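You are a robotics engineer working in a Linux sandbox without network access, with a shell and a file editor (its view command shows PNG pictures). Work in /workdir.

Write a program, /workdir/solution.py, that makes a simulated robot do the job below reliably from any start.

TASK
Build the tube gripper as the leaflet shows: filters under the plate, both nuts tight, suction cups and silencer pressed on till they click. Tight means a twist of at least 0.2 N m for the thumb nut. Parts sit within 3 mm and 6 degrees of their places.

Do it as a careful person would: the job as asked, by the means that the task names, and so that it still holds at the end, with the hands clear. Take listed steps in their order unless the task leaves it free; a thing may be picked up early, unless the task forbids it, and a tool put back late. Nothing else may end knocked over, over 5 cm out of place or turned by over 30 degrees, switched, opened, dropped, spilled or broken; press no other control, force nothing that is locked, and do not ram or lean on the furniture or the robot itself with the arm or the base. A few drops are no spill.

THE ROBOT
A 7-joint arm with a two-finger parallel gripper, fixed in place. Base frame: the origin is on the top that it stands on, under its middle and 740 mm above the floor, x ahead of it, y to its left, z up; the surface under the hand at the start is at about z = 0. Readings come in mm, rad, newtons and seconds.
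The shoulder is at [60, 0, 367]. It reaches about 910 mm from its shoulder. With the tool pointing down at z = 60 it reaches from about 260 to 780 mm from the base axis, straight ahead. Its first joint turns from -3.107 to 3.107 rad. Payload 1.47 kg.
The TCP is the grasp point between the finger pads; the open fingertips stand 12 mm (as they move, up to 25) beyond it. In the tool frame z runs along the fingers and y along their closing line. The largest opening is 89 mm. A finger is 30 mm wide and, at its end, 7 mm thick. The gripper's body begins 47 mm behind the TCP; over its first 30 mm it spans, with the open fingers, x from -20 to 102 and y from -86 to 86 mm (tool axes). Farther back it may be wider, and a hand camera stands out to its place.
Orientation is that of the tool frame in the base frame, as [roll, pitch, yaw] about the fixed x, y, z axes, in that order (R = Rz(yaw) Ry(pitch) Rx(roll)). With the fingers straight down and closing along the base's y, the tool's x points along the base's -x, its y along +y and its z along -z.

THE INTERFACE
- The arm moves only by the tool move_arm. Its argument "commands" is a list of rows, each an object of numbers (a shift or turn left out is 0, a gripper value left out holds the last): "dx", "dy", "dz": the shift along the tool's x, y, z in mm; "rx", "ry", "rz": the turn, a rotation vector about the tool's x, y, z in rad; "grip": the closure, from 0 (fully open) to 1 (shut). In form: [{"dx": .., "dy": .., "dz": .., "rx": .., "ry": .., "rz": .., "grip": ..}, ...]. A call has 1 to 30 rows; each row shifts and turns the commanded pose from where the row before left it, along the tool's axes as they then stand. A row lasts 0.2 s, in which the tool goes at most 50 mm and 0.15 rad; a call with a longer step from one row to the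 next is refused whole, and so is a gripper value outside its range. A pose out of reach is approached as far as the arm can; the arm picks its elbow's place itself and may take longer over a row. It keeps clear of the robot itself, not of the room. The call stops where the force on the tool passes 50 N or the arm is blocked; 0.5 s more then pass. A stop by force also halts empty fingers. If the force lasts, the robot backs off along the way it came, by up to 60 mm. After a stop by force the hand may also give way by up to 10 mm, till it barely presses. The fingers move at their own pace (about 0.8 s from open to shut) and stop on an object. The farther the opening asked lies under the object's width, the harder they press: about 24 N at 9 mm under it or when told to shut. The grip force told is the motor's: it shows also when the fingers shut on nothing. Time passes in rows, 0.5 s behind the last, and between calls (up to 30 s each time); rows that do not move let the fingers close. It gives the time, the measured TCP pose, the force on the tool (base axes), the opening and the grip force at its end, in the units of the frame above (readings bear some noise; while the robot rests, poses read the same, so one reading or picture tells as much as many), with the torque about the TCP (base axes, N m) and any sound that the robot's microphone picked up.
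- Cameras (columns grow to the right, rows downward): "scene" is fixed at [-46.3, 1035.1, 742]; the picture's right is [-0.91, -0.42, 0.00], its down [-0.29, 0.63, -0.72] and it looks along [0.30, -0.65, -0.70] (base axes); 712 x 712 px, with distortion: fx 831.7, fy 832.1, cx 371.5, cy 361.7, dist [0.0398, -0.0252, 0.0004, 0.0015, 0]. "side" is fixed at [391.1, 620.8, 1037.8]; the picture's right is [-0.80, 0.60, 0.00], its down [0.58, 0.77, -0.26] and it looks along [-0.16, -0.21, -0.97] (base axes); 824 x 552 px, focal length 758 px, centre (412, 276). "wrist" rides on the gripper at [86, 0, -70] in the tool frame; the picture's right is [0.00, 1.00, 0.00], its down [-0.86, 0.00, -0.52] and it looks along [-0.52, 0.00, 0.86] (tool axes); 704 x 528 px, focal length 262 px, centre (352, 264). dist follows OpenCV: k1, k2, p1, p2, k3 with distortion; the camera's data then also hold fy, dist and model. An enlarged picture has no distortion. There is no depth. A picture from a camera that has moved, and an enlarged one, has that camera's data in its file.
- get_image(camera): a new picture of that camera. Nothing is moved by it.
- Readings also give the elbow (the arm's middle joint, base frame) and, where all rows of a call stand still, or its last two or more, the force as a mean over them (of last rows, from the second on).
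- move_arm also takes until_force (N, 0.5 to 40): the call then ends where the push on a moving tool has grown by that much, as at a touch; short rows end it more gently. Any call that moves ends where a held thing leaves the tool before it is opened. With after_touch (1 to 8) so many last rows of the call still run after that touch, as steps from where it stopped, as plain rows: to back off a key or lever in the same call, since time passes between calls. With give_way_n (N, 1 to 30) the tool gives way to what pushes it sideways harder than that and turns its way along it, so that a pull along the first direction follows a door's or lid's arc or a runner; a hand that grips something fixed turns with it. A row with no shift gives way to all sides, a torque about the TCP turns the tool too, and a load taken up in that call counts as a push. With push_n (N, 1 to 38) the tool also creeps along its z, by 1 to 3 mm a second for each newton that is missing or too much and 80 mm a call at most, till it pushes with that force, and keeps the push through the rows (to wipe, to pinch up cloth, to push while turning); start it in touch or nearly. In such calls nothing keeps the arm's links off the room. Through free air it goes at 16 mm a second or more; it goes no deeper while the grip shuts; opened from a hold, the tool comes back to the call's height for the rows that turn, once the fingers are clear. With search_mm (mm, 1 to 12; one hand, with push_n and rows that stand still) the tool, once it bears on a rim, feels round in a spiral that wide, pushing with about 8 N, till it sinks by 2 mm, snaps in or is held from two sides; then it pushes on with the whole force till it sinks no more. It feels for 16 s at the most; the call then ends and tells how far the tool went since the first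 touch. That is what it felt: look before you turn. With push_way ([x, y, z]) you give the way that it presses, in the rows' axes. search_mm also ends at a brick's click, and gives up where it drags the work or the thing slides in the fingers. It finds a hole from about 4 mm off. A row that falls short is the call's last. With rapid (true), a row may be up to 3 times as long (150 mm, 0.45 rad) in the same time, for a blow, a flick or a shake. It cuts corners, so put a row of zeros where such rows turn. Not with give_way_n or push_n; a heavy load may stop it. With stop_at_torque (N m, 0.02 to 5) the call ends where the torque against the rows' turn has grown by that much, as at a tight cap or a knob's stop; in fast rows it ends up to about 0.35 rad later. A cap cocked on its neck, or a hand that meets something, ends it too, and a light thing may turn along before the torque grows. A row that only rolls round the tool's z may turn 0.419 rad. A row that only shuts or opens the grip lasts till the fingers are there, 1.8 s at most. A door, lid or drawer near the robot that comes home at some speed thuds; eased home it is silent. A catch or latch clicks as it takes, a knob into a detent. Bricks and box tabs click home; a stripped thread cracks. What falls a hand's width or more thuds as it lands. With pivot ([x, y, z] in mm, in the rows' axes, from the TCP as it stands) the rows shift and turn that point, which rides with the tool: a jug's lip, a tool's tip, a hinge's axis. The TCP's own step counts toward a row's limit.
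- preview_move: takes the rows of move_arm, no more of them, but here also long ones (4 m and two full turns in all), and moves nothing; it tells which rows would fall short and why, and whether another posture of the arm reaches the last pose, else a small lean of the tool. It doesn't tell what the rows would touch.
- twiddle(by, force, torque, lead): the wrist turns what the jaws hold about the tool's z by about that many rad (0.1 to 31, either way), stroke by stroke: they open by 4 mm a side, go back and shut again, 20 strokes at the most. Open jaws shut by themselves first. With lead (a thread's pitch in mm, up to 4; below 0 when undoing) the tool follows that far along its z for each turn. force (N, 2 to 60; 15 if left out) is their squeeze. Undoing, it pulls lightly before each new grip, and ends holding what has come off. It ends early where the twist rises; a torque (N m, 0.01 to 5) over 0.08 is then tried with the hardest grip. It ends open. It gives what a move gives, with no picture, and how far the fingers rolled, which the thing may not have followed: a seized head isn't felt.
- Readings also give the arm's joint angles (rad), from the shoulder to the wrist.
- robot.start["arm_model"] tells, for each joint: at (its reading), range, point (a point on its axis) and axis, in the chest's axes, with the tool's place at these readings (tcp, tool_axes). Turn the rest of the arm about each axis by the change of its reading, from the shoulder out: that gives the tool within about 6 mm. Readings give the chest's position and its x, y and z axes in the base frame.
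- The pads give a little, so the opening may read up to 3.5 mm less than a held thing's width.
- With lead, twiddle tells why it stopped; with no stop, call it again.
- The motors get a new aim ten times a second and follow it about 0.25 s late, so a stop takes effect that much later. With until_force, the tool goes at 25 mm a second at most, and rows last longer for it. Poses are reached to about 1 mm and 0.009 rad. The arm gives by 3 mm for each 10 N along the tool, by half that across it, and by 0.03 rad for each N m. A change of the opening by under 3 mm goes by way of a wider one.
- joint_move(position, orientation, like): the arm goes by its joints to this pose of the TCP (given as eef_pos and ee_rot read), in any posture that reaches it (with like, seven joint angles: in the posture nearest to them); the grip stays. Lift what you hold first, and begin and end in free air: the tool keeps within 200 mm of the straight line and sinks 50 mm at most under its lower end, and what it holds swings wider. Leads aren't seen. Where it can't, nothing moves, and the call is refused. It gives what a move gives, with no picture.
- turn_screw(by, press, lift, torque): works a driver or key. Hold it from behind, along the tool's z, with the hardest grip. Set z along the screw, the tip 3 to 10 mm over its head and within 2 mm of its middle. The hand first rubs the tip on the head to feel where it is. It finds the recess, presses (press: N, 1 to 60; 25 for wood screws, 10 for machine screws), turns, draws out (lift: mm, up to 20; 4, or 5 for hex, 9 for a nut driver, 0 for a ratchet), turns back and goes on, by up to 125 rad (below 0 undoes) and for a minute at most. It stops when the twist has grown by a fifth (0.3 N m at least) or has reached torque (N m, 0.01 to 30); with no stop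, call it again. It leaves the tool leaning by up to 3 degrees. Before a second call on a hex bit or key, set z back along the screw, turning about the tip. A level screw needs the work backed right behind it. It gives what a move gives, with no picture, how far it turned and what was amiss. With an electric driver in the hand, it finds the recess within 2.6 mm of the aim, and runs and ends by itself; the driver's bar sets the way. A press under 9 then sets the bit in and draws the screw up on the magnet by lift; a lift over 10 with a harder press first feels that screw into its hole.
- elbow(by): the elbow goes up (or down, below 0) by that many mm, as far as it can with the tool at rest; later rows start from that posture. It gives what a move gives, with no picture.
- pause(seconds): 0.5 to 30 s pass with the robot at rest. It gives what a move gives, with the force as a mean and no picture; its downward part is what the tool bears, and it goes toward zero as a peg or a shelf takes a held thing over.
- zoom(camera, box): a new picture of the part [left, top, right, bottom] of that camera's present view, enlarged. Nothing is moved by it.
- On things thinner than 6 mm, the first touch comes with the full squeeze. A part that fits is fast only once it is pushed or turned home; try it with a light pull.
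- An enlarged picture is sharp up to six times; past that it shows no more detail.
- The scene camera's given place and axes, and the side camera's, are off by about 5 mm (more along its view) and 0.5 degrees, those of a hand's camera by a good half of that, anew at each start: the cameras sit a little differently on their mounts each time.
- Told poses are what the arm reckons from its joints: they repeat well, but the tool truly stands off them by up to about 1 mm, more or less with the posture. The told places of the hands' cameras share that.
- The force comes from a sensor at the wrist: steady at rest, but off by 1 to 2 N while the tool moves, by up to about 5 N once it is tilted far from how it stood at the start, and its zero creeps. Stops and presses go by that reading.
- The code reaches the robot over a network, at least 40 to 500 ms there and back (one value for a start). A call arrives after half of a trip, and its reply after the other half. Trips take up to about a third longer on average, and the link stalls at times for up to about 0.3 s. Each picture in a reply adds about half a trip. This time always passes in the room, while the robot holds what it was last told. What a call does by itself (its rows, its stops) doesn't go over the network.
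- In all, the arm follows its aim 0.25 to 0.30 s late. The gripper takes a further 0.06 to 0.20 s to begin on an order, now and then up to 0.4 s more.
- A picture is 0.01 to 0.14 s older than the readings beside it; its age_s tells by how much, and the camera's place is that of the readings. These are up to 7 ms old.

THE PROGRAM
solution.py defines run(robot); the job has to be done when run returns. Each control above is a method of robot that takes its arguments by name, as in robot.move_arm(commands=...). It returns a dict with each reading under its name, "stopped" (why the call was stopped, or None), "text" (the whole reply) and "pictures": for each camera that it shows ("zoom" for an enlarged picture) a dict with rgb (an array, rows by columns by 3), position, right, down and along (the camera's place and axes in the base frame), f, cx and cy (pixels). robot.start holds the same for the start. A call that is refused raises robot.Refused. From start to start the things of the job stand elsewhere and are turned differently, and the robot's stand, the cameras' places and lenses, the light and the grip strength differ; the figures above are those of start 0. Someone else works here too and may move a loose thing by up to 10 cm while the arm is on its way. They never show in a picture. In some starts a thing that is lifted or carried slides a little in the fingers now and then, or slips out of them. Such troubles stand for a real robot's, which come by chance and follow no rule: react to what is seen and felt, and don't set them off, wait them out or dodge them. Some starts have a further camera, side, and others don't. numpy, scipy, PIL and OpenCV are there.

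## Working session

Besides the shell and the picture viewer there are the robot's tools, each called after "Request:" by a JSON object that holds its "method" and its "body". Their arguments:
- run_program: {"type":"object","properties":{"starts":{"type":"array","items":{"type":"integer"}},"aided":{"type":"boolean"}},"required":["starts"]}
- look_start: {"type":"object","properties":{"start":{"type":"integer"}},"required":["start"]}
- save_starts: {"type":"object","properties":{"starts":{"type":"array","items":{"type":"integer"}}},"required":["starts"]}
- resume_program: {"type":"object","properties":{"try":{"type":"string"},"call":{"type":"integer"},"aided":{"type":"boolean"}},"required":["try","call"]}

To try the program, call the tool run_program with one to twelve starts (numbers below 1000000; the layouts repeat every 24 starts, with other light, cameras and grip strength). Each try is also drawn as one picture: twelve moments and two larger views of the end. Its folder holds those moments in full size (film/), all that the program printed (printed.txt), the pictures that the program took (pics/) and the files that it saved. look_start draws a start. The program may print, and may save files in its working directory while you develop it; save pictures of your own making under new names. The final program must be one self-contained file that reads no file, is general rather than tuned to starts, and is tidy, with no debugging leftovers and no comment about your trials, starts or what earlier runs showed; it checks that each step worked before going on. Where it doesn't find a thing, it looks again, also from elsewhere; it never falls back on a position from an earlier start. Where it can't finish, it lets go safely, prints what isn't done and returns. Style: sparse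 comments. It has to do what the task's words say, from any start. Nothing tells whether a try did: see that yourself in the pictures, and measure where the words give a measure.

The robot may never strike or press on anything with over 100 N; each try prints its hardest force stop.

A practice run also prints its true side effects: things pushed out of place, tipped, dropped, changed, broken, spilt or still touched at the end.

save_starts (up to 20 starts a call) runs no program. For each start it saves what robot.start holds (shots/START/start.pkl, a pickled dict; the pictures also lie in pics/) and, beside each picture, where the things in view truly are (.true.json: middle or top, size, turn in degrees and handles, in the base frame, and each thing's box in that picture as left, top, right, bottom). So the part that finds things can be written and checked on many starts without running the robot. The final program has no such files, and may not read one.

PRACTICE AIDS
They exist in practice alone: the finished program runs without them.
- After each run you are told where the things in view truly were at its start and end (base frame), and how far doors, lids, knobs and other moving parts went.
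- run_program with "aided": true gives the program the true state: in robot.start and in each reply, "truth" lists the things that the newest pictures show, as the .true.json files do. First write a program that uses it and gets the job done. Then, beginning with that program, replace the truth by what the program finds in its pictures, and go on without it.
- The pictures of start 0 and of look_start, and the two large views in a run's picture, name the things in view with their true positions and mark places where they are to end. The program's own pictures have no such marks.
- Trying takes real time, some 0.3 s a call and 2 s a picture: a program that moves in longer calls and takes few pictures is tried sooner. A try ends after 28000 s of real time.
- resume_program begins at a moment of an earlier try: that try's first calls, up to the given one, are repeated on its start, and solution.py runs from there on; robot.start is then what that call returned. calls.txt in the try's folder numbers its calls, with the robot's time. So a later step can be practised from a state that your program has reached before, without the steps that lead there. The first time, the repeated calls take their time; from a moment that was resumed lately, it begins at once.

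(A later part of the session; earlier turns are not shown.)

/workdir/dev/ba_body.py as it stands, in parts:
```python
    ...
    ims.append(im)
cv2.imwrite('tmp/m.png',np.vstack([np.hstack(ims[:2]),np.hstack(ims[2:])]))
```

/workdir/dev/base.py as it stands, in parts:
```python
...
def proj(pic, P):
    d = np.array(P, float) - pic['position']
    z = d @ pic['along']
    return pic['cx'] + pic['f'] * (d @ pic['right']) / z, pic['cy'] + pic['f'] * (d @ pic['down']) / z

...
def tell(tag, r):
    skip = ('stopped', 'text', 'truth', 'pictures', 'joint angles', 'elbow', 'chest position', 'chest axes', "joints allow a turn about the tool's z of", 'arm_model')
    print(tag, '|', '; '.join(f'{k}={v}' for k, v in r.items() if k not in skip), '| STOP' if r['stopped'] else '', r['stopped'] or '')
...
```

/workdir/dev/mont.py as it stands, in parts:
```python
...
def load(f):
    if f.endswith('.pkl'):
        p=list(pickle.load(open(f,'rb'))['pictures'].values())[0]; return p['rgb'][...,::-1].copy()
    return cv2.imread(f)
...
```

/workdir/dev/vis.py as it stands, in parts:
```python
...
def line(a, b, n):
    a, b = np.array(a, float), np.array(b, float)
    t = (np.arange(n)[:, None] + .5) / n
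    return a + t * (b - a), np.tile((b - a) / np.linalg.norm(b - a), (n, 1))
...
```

```bash
mkdir -p /workdir/src && cd /workdir && cat > src/10_basics.py <<'E'
"""Builds the tube gripper: filters, cup plate, thumb nuts, suction cups, silencer. Lengths in mm."""
import itertools
from dataclasses import dataclass, field

import cv2
import numpy as np
from scipy.optimize import least_squares
from scipy.spatial.transform import Rotation

X, Y, Z = np.eye(3)


class Trouble(Exception):
    """A step did not work out."""


# ---------------------------------------------------------------- poses and solids

def pose(place=(0, 0, 0), axes=np.eye(3)):
    T = np.eye(4)
    T[:3, :3], T[:3, 3] = axes, place
    return T


def turn(vector):
    return Rotation.from_rotvec(vector).as_matrix()


def turn_of(axes):
    return Rotation.from_matrix(axes).as_rotvec()


def put(T, points):
    """Points moved by a pose, or by each of a stack of poses."""
    points = np.asarray(points, float)
    shift = T[..., None, :3, 3] if points.ndim > 1 else T[..., :3, 3]
    return points @ np.swapaxes(T[..., :3, :3], -1, -2) + shift


def shifted(T, by):
    return pose(T[:3, 3] + by, T[:3, :3])


def nudged(T, steps):
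    """Pose T shifted and turned about its origin by each step [x, y, z, rx, ry, rz]."""
    out = np.zeros(steps.shape[:-1] + (4, 4))
    out[..., :3, :3] = turn(steps[..., 3:]) @ T[:3, :3]
    out[..., :3, 3] = T[:3, 3] + steps[..., :3]
    out[..., 3, 3] = 1
    return out


def unit(v):
    return v / (np.linalg.norm(v, axis=-1, keepdims=True) + 1e-12)


def wrap(a):
    return (a + np.pi) % (2 * np.pi) - np.pi


def angle_between(a, b):
    return np.arccos(np.clip((unit(a) * unit(b)).sum(-1), -1, 1))


def swing(a, b):
    """The least turn that takes direction a to direction b."""
    across = np.cross(a, b)
    if np.linalg.norm(across) < 1e-9:
        across = np.cross(a, X if abs(a[0]) < 0.9 else Y)
    return turn(unit(across) * angle_between(a, b))


def grid(*axes):
    return np.stack(np.meshgrid(*axes, indexing='ij'), -1).reshape(-1, len(axes)).astype(float)


def span(a, b, step):
    return np.linspace(a, b, int(np.ceil(abs(b - a) / step)) + 1)


def ring(radius, z, count, x=0, y=0):
    a = np.arange(count) * 2 * np.pi / count
    return np.column_stack([x + radius * np.cos(a), y + radius * np.sin(a), np.full(count, z)])


@dataclass
class Solid:
    """A box, or with round set a cylinder along its z."""
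    frame: np.ndarray
    half: np.ndarray
    round: bool = False

    def moved(self, T):
        return Solid(T @ self.frame, self.half, self.round)

    def local(self, points):
        return (points - self.frame[:3, 3]) @ self.frame[:3, :3]

    def distance(self, points):
        q = np.abs(self.local(points))
        if self.round:
            gaps = [np.hypot(q[..., 0], q[..., 1]) - self.half[0], q[..., 2] - self.half[2]]
        else:
            gaps = [q[..., k] - self.half[k] for k in range(3)]
        return np.sqrt(sum(np.maximum(g, 0) ** 2 for g in gaps)) + np.minimum(np.maximum.reduce(gaps), 0)

    def crossed(self, eye, points):
        """Whether the lines from the eye to the points pass through the bounding box."""
        a = self.local(eye)
        way = self.local(points) - a + 1e-9
        near, far = (-np.sign(way) * self.half - a) / way, (np.sign(way) * self.half - a) / way
        return np.maximum(near.max(-1), 0) < np.minimum(far.min(-1), 1)

    def skin(self, step):
        points = grid(*[span(-h, h, step) for h in self.half])
        return put(self.frame, points[(np.abs(points) > self.half - 1e-6).any(1)])


def box(x0, x1, y0, y1, z0, z1):
    low, high = np.array([x0, y0, z0], float), np.array([x1, y1, z1], float)
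    return Solid(pose((low + high) / 2), np.abs(high - low) / 2)


def rod(x, y, radius, z0, z1):
    return Solid(pose([x, y, (z0 + z1) / 2]), np.array([radius, radius, (z1 - z0) / 2]), True)


def moved(solids, T):
    return [s.moved(T) for s in solids]


def hidden(solids, eye, points):
    out = np.zeros(points.shape[:-1], bool)
    for solid in solids:
        out |= solid.crossed(eye, points)
    return out


E
cat > dev/find_test.py <<'E'
import pickle,sys,time
exec(open('src/10_basics.py').read())
def ramp(v, low, high): return np.clip((v-low)/(high-low),0,1)
class Picture:
    def __init__(self, data):
        self.rgb=data['rgb']; self.eye=np.array(data['position'],float); self.axes=np.column_stack([data['right'],data['down'],data['along']])
        self.f=np.array([data['f'],data.get('fy',data['f'])]); self.mid=np.array([data['cx'],data['cy']])-.5
        self.dist=data.get('dist',np.zeros(5)); self.size=np.array(self.rgb.shape[1::-1])
        log=np.log(cv2.GaussianBlur(self.rgb.astype(np.float32),(0,0),.8)+4)
        table=np.median(log[log[...,1]-(log[...,0]+log[...,2])/2>.2],0)
        log-=table; red,blue,light=log[...,0]-log[...,1],log[...,2]-log[...,1],log[...,1]
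        self.maps=dict(green=ramp(np.maximum(red-.33,blue-.19)*-1,.05,.14)*ramp(light,-1.6,-1.2), white=ramp(light,.1,.5)*ramp(red+blue,.2,.35)*ramp(abs(red-blue-.14),.4,.25), dark=ramp(light,-.7,-1.1)*ramp(blue-red,.7,.4))
        self.maps['grey']=(1-self.maps['green'])*(1-self.maps['dark'])*ramp(abs(red-blue-.14),.5,.3)
    def project(self,P):
        c=(P-self.eye)@self.axes; n=c[...,:2]/np.maximum(c[...,2:],1)
        r2=np.minimum((n*n).sum(-1,keepdims=True),1)
        return n*(1+self.dist[0]*r2+self.dist[1]*r2*r2)*self.f+self.mid
    def sample(self,img,uv,border=0):
        uv=uv.astype(np.float32); return cv2.remap(img.astype(np.float32),uv[...,0],uv[...,1],cv2.INTER_LINEAR,borderValue=border)
def patch(x0,x1,y0,y1,step=5): return grid(span(x0,x1,step),span(y0,y1,step))
def around(x0,x1,y0,y1):
    p=patch(x0-30,x1+30,y0-30,y1+30); return p[(p[:,0]<x0-8)|(p[:,0]>x1+8)|(p[:,1]<y0-8)|(p[:,1]>y1+8)]
BOARD=(-361,-161,-97,63); REST=(169,387,-121,-33)
def find(pics):
    cell=5; n=200; line=np.arange(-n,n+1)*cell
    G=grid(line,line)
    def ev(name,z):
        P=np.c_[G,np.full(len(G),z)].reshape(len(line),-1,3)
        tot=0;cnt=0
        for cam,p in pics.items():
            uv=p.project(P); ok=(uv>0).all(-1)&(uv<p.size-1).all(-1)
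            if cam=='wrist': ok&=(uv[...,1]<300)|((abs(uv[...,0]-352)<95)&(uv[...,1]<440))
            tot=tot+(2*p.sample(p.maps[name],uv)-1)*ok; cnt=cnt+ok
        return (tot/(cnt+.5)).astype(np.float32)
    E=[ev('green',3),ev('white',6),ev('grey',54)]
    marks=[(0,around(*BOARD),1),(0,around(*REST),.5),(0,patch(*REST),-.5),(0,patch(-110,110,100,130),.5),(0,patch(-110,110,-130,-100),.5),(1,patch(*BOARD),1),(2,patch(-112,112,-23,23),1)]
    best=[]
    for yaw in np.arange(0,2*np.pi,np.radians(4)):
        K=np.zeros((3,181,181),np.float32)
        for ch,p,w in marks:
            ij=np.round(p@turn(yaw*Z)[:2,:2].T/cell).astype(int)+90
            np.add.at(K[ch],tuple(ij.T),w/len(p))
        S=sum(cv2.filter2D(e,-1,k,borderType=cv2.BORDER_CONSTANT) for e,k in zip(E,K)).ravel()
        i=S.argmax(); best.append((S[i],*G[i],yaw))
    best.sort(reverse=True)
    other=[b for b in best if np.hypot(b[1]-best[0][1],b[2]-best[0][2])>60 or abs(wrap(b[3]-best[0][3]))>.4]
    return best[0],other[0]
ims=[];res={}
for s in range(24):
    st=pickle.load(open(f'shots/{s}/start.pkl','rb'))
    pics={c:Picture(d) for c,d in st['pictures'].items()}
    t=time.time()
    a,b=find({c:pics[c] for c in ('scene','wrist')}); a2,b2=find({'scene':pics['scene']})
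    print(s,np.round(a,2),'next',round(b[0],2),'| scene only',np.round(a2,2),round(b2[0],2),round(time.time()-t,1))
    res[s]=a[1:]
pickle.dump(res,open('tmp/stations.pkl','wb'))
E
python3 dev/find_test.py
```

```text
0 [  3.16 305.   395.     1.61] next 1.78 | scene only [  2.63 315.   390.     1.61] 1.55 4.3
1 [  3.19 300.   350.     1.61] next 1.75 | scene only [  2.59 305.   360.     1.61] 1.44 3.9
2 [  2.86 305.   395.     1.61] next 1.47 | scene only [  2.44 305.   370.     1.61] 1.47 3.9
3 [  3.03 440.     5.     0.77] next 1.61 | scene only [  2.54 445.     5.     0.77] 1.47 4.0
4 [  2.82 395.   255.     3.14] next 1.66 | scene only [  2.33 395.   255.     3.14] 1.36 3.7
5 [ 1.84e+00  2.70e+02 -3.00e+02  7.00e-02] next 1.48 | scene only [   1.73  265.   -315.      0.  ] 1.48 3.7
6 [  2.77 455.   295.     3.14] next 1.51 | scene only [  2.58 460.   290.     3.14] 1.41 4.1
7 [   2.44  395.   -255.      0.  ] next 1.9 | scene only [   2.23  395.   -255.      0.  ] 1.55 3.9
8 [  2.87 465.   175.     0.77] next 1.6 | scene only [  2.51 470.   180.     0.77] 1.61 4.1
9 [   3.13  530.   -105.      2.37] next 1.75 | scene only [   2.58  525.   -105.      2.37] 1.56 4.2
10 [   3.24  140.   -425.      5.52] next 1.68 | scene only [   2.73  140.   -425.      5.52] 1.58 4.1
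11 [  3.   320.   110.     2.37] next 1.7 | scene only [  2.62 320.   110.     2.37] 1.47 3.6
12 [   3.29  350.   -255.      0.  ] next 1.57 | scene only [   2.85  345.   -255.      0.  ] 1.69 3.7
13 [   3.1  350.  -310.     0. ] next 1.63 | scene only [   2.74  350.   -310.      0.  ] 1.7 3.4
14 [   2.98  460.   -210.      0.  ] next 1.49 | scene only [   2.72  465.   -210.      0.  ] 1.48 3.5
15 [  3.24 460.   -40.     2.37] next 1.73 | scene only [  2.71 465.   -40.     2.37] 1.43 3.9
16 [  3.16 300.   300.     1.61] next 1.85 | scene only [  2.63 300.   300.     1.61] 1.69 3.8
17 [  3.01 315.   250.     1.61] next 1.78 | scene only [  2.31 315.   240.     1.61] 1.58 4.0
18 [  2.99 305.   300.     1.61] next 1.57 | scene only [  2.67 305.   300.     1.61] 1.36 3.9
19 [  3.01 300.   300.     1.61] next 1.63 | scene only [  2.41 295.   300.     1.61] 1.43 3.9
20 [  3.03 300.   305.     1.61] next 1.54 | scene only [  2.64 300.   295.     1.61] 1.45 3.9
21 [   2.89  255.   -305.      0.  ] next 1.48 | scene only [   2.45  250.   -295.      0.  ] 1.47 3.9
22 [  3.18 465.   -30.     2.37] next 1.6 | scene only [  2.87 475.   -30.     2.37] 1.64 3.7
23 [  2.54 245.   300.     1.61] next 1.59 | scene only [  2.16 240.   305.     1.61] 1.44 3.8
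```

```bash
cd /workdir && cat > dev/ortho_all.py <<'E'
import pickle,sys,json
src=open('dev/find_test.py').read().split('ims=[];res')[0]; exec(src)
S=pickle.load(open('tmp/stations.pkl','rb')); ims=[]
for s in range(24):
    st=pickle.load(open(f'shots/{s}/start.pkl','rb')); x,y,yaw=S[s]
    T=pose([x,y,0],turn(yaw*Z)); Ti=np.linalg.inv(T)
    p=Picture(st['pictures'][sys.argv[1]])
    xs=np.arange(-600,600,2.5); ys=np.arange(350,-450,-2.5)
    P=np.stack([*np.meshgrid(xs,ys),np.full((len(ys),len(xs)),5.)],-1)
    im=p.sample(p.rgb,p.project(put(T,P)))[...,::-1].astype(np.uint8).copy()
    def px(q): return (int((q[0]+600)/2.5),int((350-q[1])/2.5))
    for b in (BOARD,REST,(-75,75,-55,55)): cv2.rectangle(im,px((b[0],b[2])),px((b[1],b[3])),(0,0,255),1)
    pl=put(Ti,[[-140,-127,0],[133,-127,0],[133,218,0],[-140,218,0]]); cv2.polylines(im,[np.array([px(q) for q in pl])],True,(255,255,0))
    cv2.putText(im,str(s),(5,20),0,0.7,(0,255,255),2); ims.append(im)
    seen={}
    for c in ('scene','side','wrist'):
        for t in json.load(open(f'shots/{s}/pics/000_{c}.true.json'))['things']:
            if t['name'] in('leaflet','taped parcel'): seen[tuple(t['centre'])]=t
    print(s,[(t['name'][:4],np.round(put(Ti,t['centre'])).tolist(),round(np.degrees(wrap(np.radians(t['yaw'])-yaw))),t['size']) for t in sorted(seen.values(),key=lambda t:put(Ti,t['centre'])[0])])
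cv2.imwrite('tmp/m.png',np.vstack([np.hstack(ims[4*i:4*i+4]) for i in range(6)]))
E
python3 dev/ortho_all.py scene
```

```text
0 [('leaf', [-32.0, -309.0, 133.0], -179, [420.0, 193.0, 265.0])]
1 [('leaf', [-3.0, -341.0, 133.0], 178, [420.0, 193.0, 265.0])]
2 [('leaf', [6.0, -318.0, 133.0], 179, [420.0, 193.0, 265.0])]
3 [('leaf', [1.0, -311.0, 133.0], -178, [420.0, 193.0, 265.0])]
4 []
5 []
6 []
7 []
8 []
9 []
10 [('leaf', [14.0, -316.0, 133.0], -177, [420.0, 193.0, 265.0])]
11 []
12 []
13 [('leaf', [-32.0, -295.0, 133.0], -179, [420.0, 193.0, 265.0])]
14 []
15 []
16 [('leaf', [21.0, -336.0, 133.0], 176, [420.0, 193.0, 265.0])]
17 [('leaf', [18.0, -331.0, 133.0], 179, [420.0, 193.0, 265.0])]
18 []
19 [('leaf', [-26.0, -329.0, 133.0], -180, [420.0, 193.0, 265.0])]
20 [('tape', [-446.0, -310.0, 28.0], -180, [320.0, 170.0, 55.0]), ('leaf', [-36.0, -320.0, 133.0], 171, [420.0, 193.0, 265.0])]
21 [('leaf', [-35.0, -333.0, 133.0], -176, [420.0, 193.0, 265.0])]
22 []
23 [('leaf', [15.0, -351.0, 133.0], 179, [420.0, 193.0, 265.0])]
```

View /workdir/tmp/m.png

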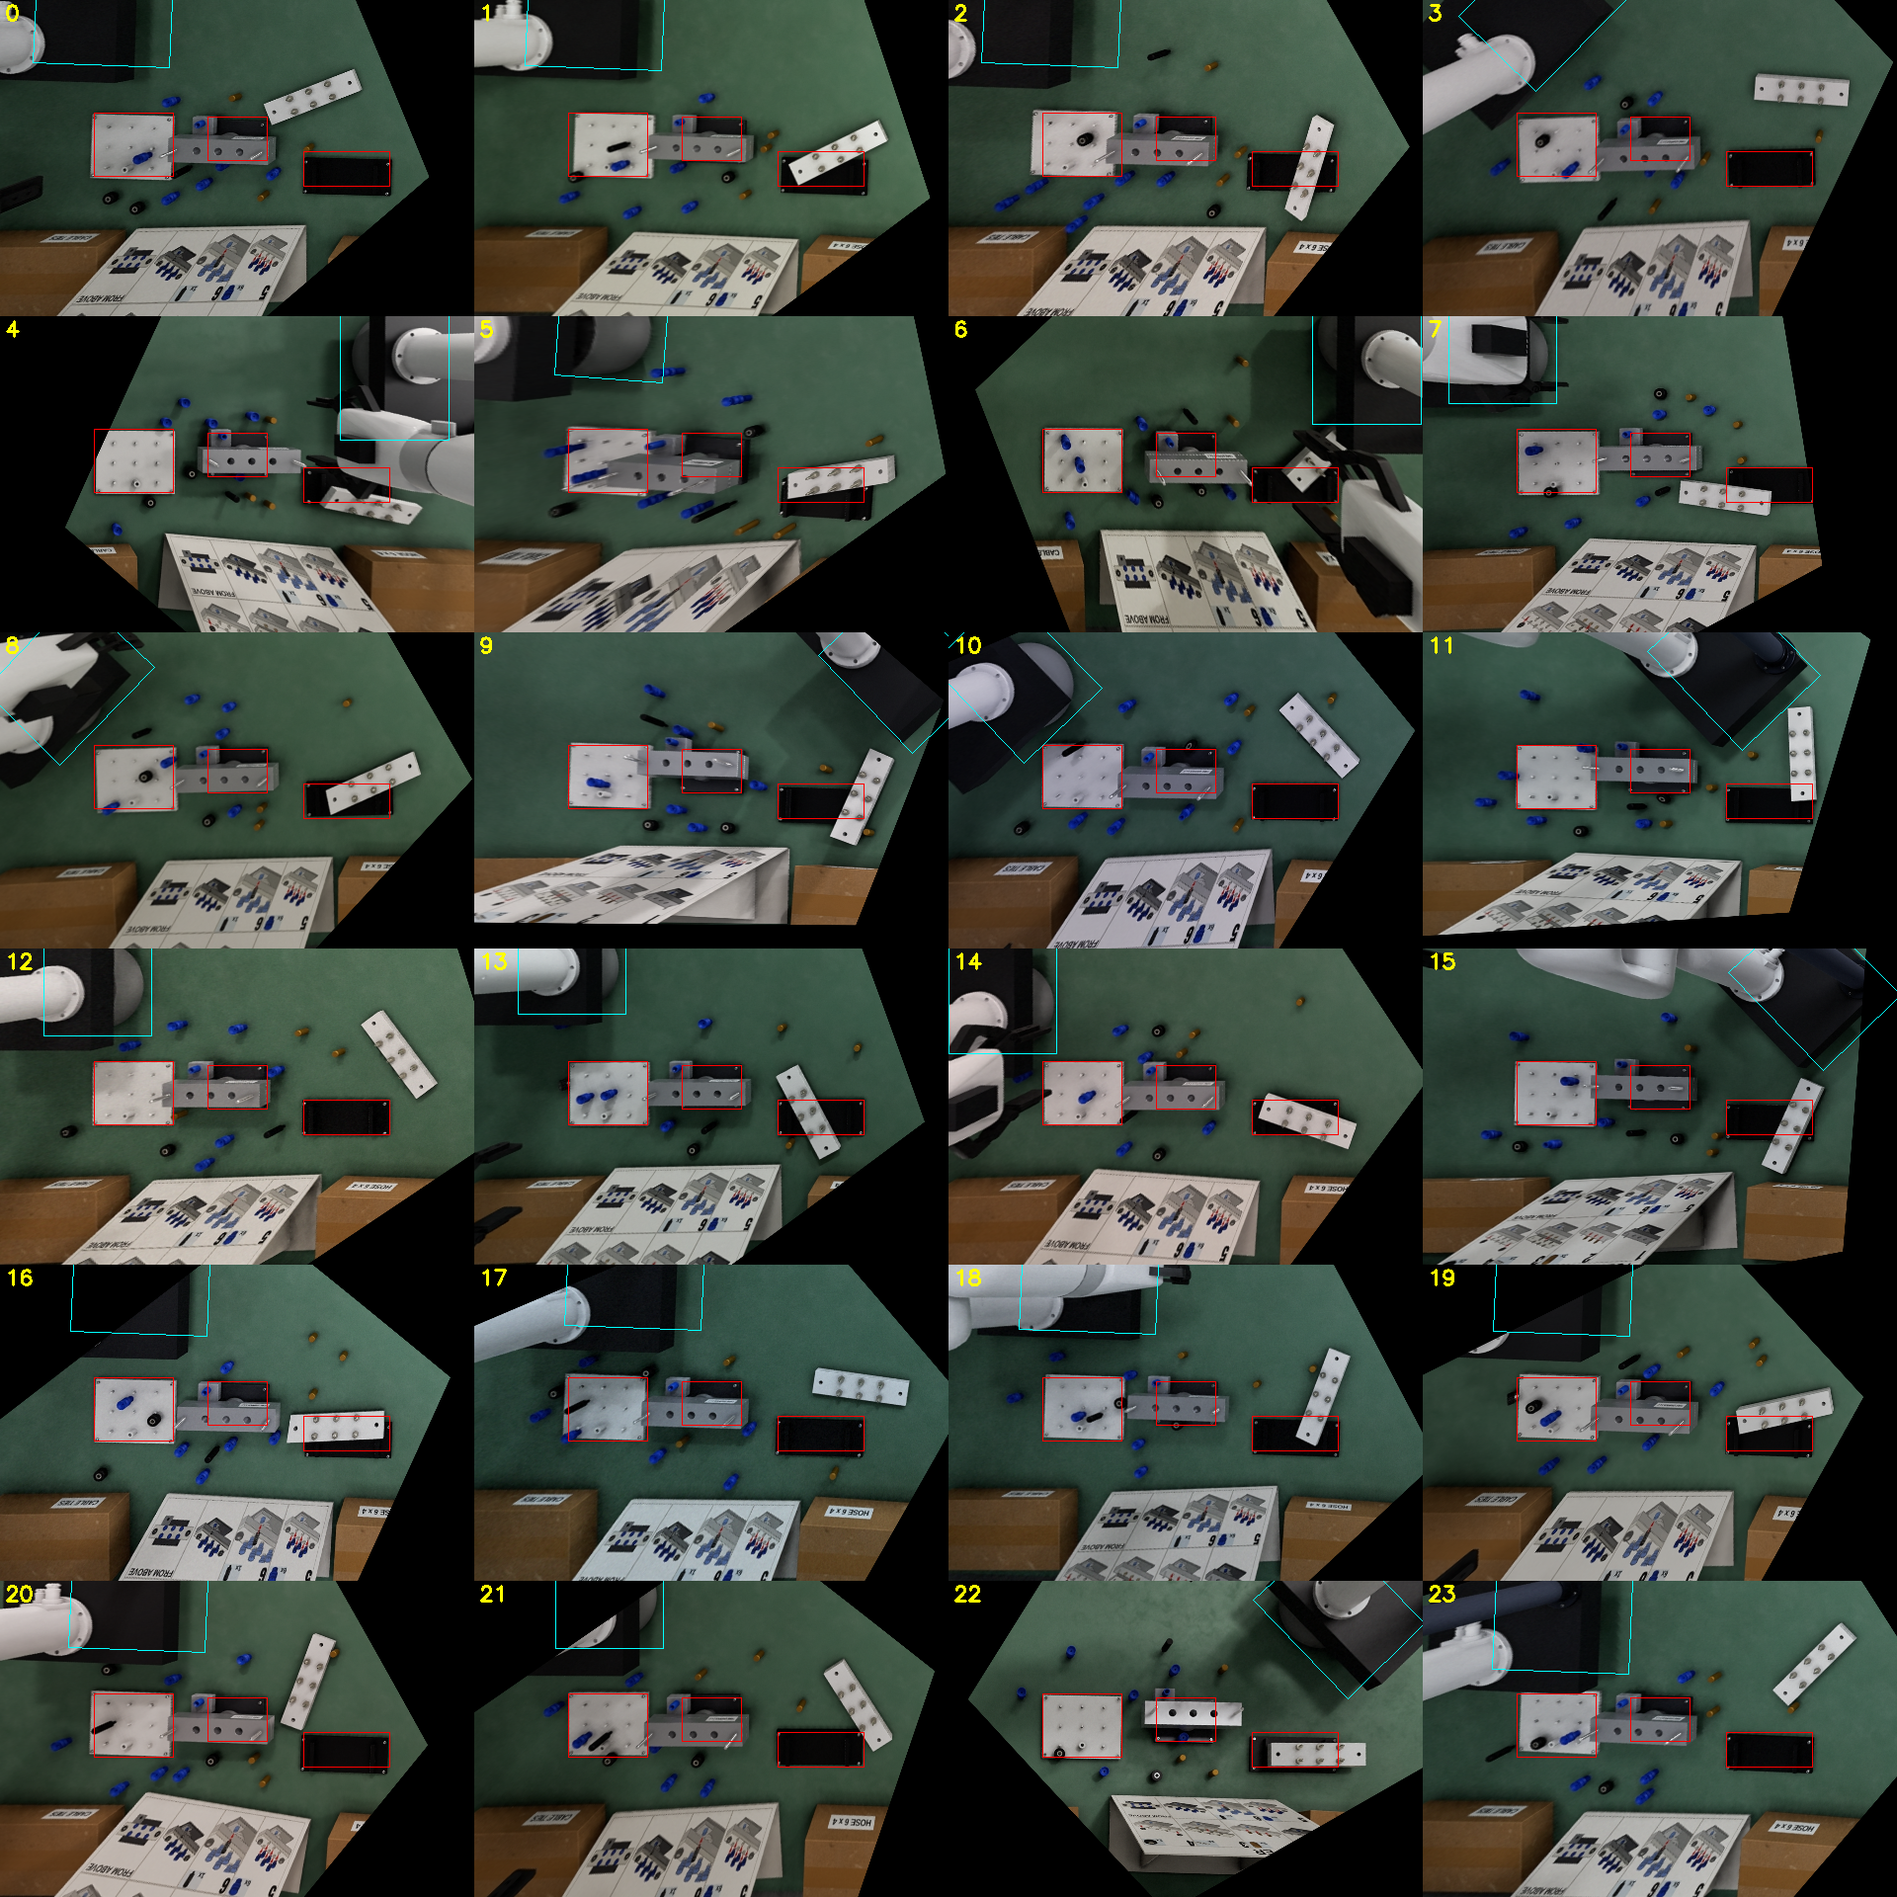

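```bash
cd /workdir && cat > dev/ortho2.py <<'E'
import pickle,sys,json
src=open('dev/find_test.py').read().split('ims=[];res')[0]; exec(src)
S=pickle.load(open('tmp/stations.pkl','rb')); ims=[]
for s,c in ((0,'wrist'),(1,'wrist'),(9,'wrist'),(11,'wrist'),(15,'wrist'),(22,'wrist'),(5,'wrist'),(12,'scene'),(16,'wrist')):
    st=pickle.load(open(f'shots/{s}/start.pkl','rb')); x,y,yaw=S[s]; yaw=round(yaw/(np.pi/4))*np.pi/4
    T=pose([x,y,0],turn(yaw*Z)); Ti=np.linalg.inv(T)
    p=Picture(st['pictures'][c])
    xs=np.arange(-900,900,3); ys=np.arange(600,-600,-3)
    P=np.stack([*np.meshgrid(xs,ys),np.full((len(ys),len(xs)),0.)],-1)
    im=p.sample(p.rgb,p.project(put(T,P)))[...,::-1].astype(np.uint8).copy()
    def px(q): return (int((q[0]+900)/3),int((600-q[1])/3))
    for v in range(-800,900,200): cv2.line(im,px((v,-600)),px((v,600)),(0,0,255),1); cv2.line(im,px((-900,v)),px((900,v)),(0,0,255),1)
    cv2.putText(im,str(s),(5,20),0,0.7,(0,255,255),2); ims.append(im)
cv2.imwrite('tmp/m.png',np.vstack([np.hstack(ims[3*i:3*i+3]) for i in range(3)]))
ims=[]
def wire(im,p,s,col):
    c=put(s.frame,grid(*[[-h,h] for h in s.half])); uv=p.project(c)
    for i in range(8):
        for b in (1,2,4):
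            if i&b==0: cv2.line(im,tuple(np.int32(uv[i])),tuple(np.int32(uv[i|b])),col,1)
for s in (0,3,5,6,11,12,15,22,23):
    st=pickle.load(open(f'shots/{s}/start.pkl','rb')); p=Picture(st['pictures']['scene']); im=p.rgb[...,::-1].copy()
    for b in (box(-140,133,-127,218,65,100),rod(-103,184,30,100,700),rod(60,0,63,100,367),rod(0,0,100,0,65)): wire(im,p,b,(0,255,255))
    x,y,yaw=S[s]; yaw=round(yaw/(np.pi/4))*np.pi/4;T=pose([x,y,0],turn(yaw*Z))
    for b in (box(-606,-286,-395,-225,0,55),box(240,560,-395,-225,0,70)): wire(im,p,b.moved(T),(0,0,255))
    ims.append(im)
cv2.imwrite('tmp/m2.png',np.vstack([np.hstack(ims[3*i:3*i+3]) for i in range(3)]))
E
python3 dev/ortho2.py
```

```text
(no output)
```

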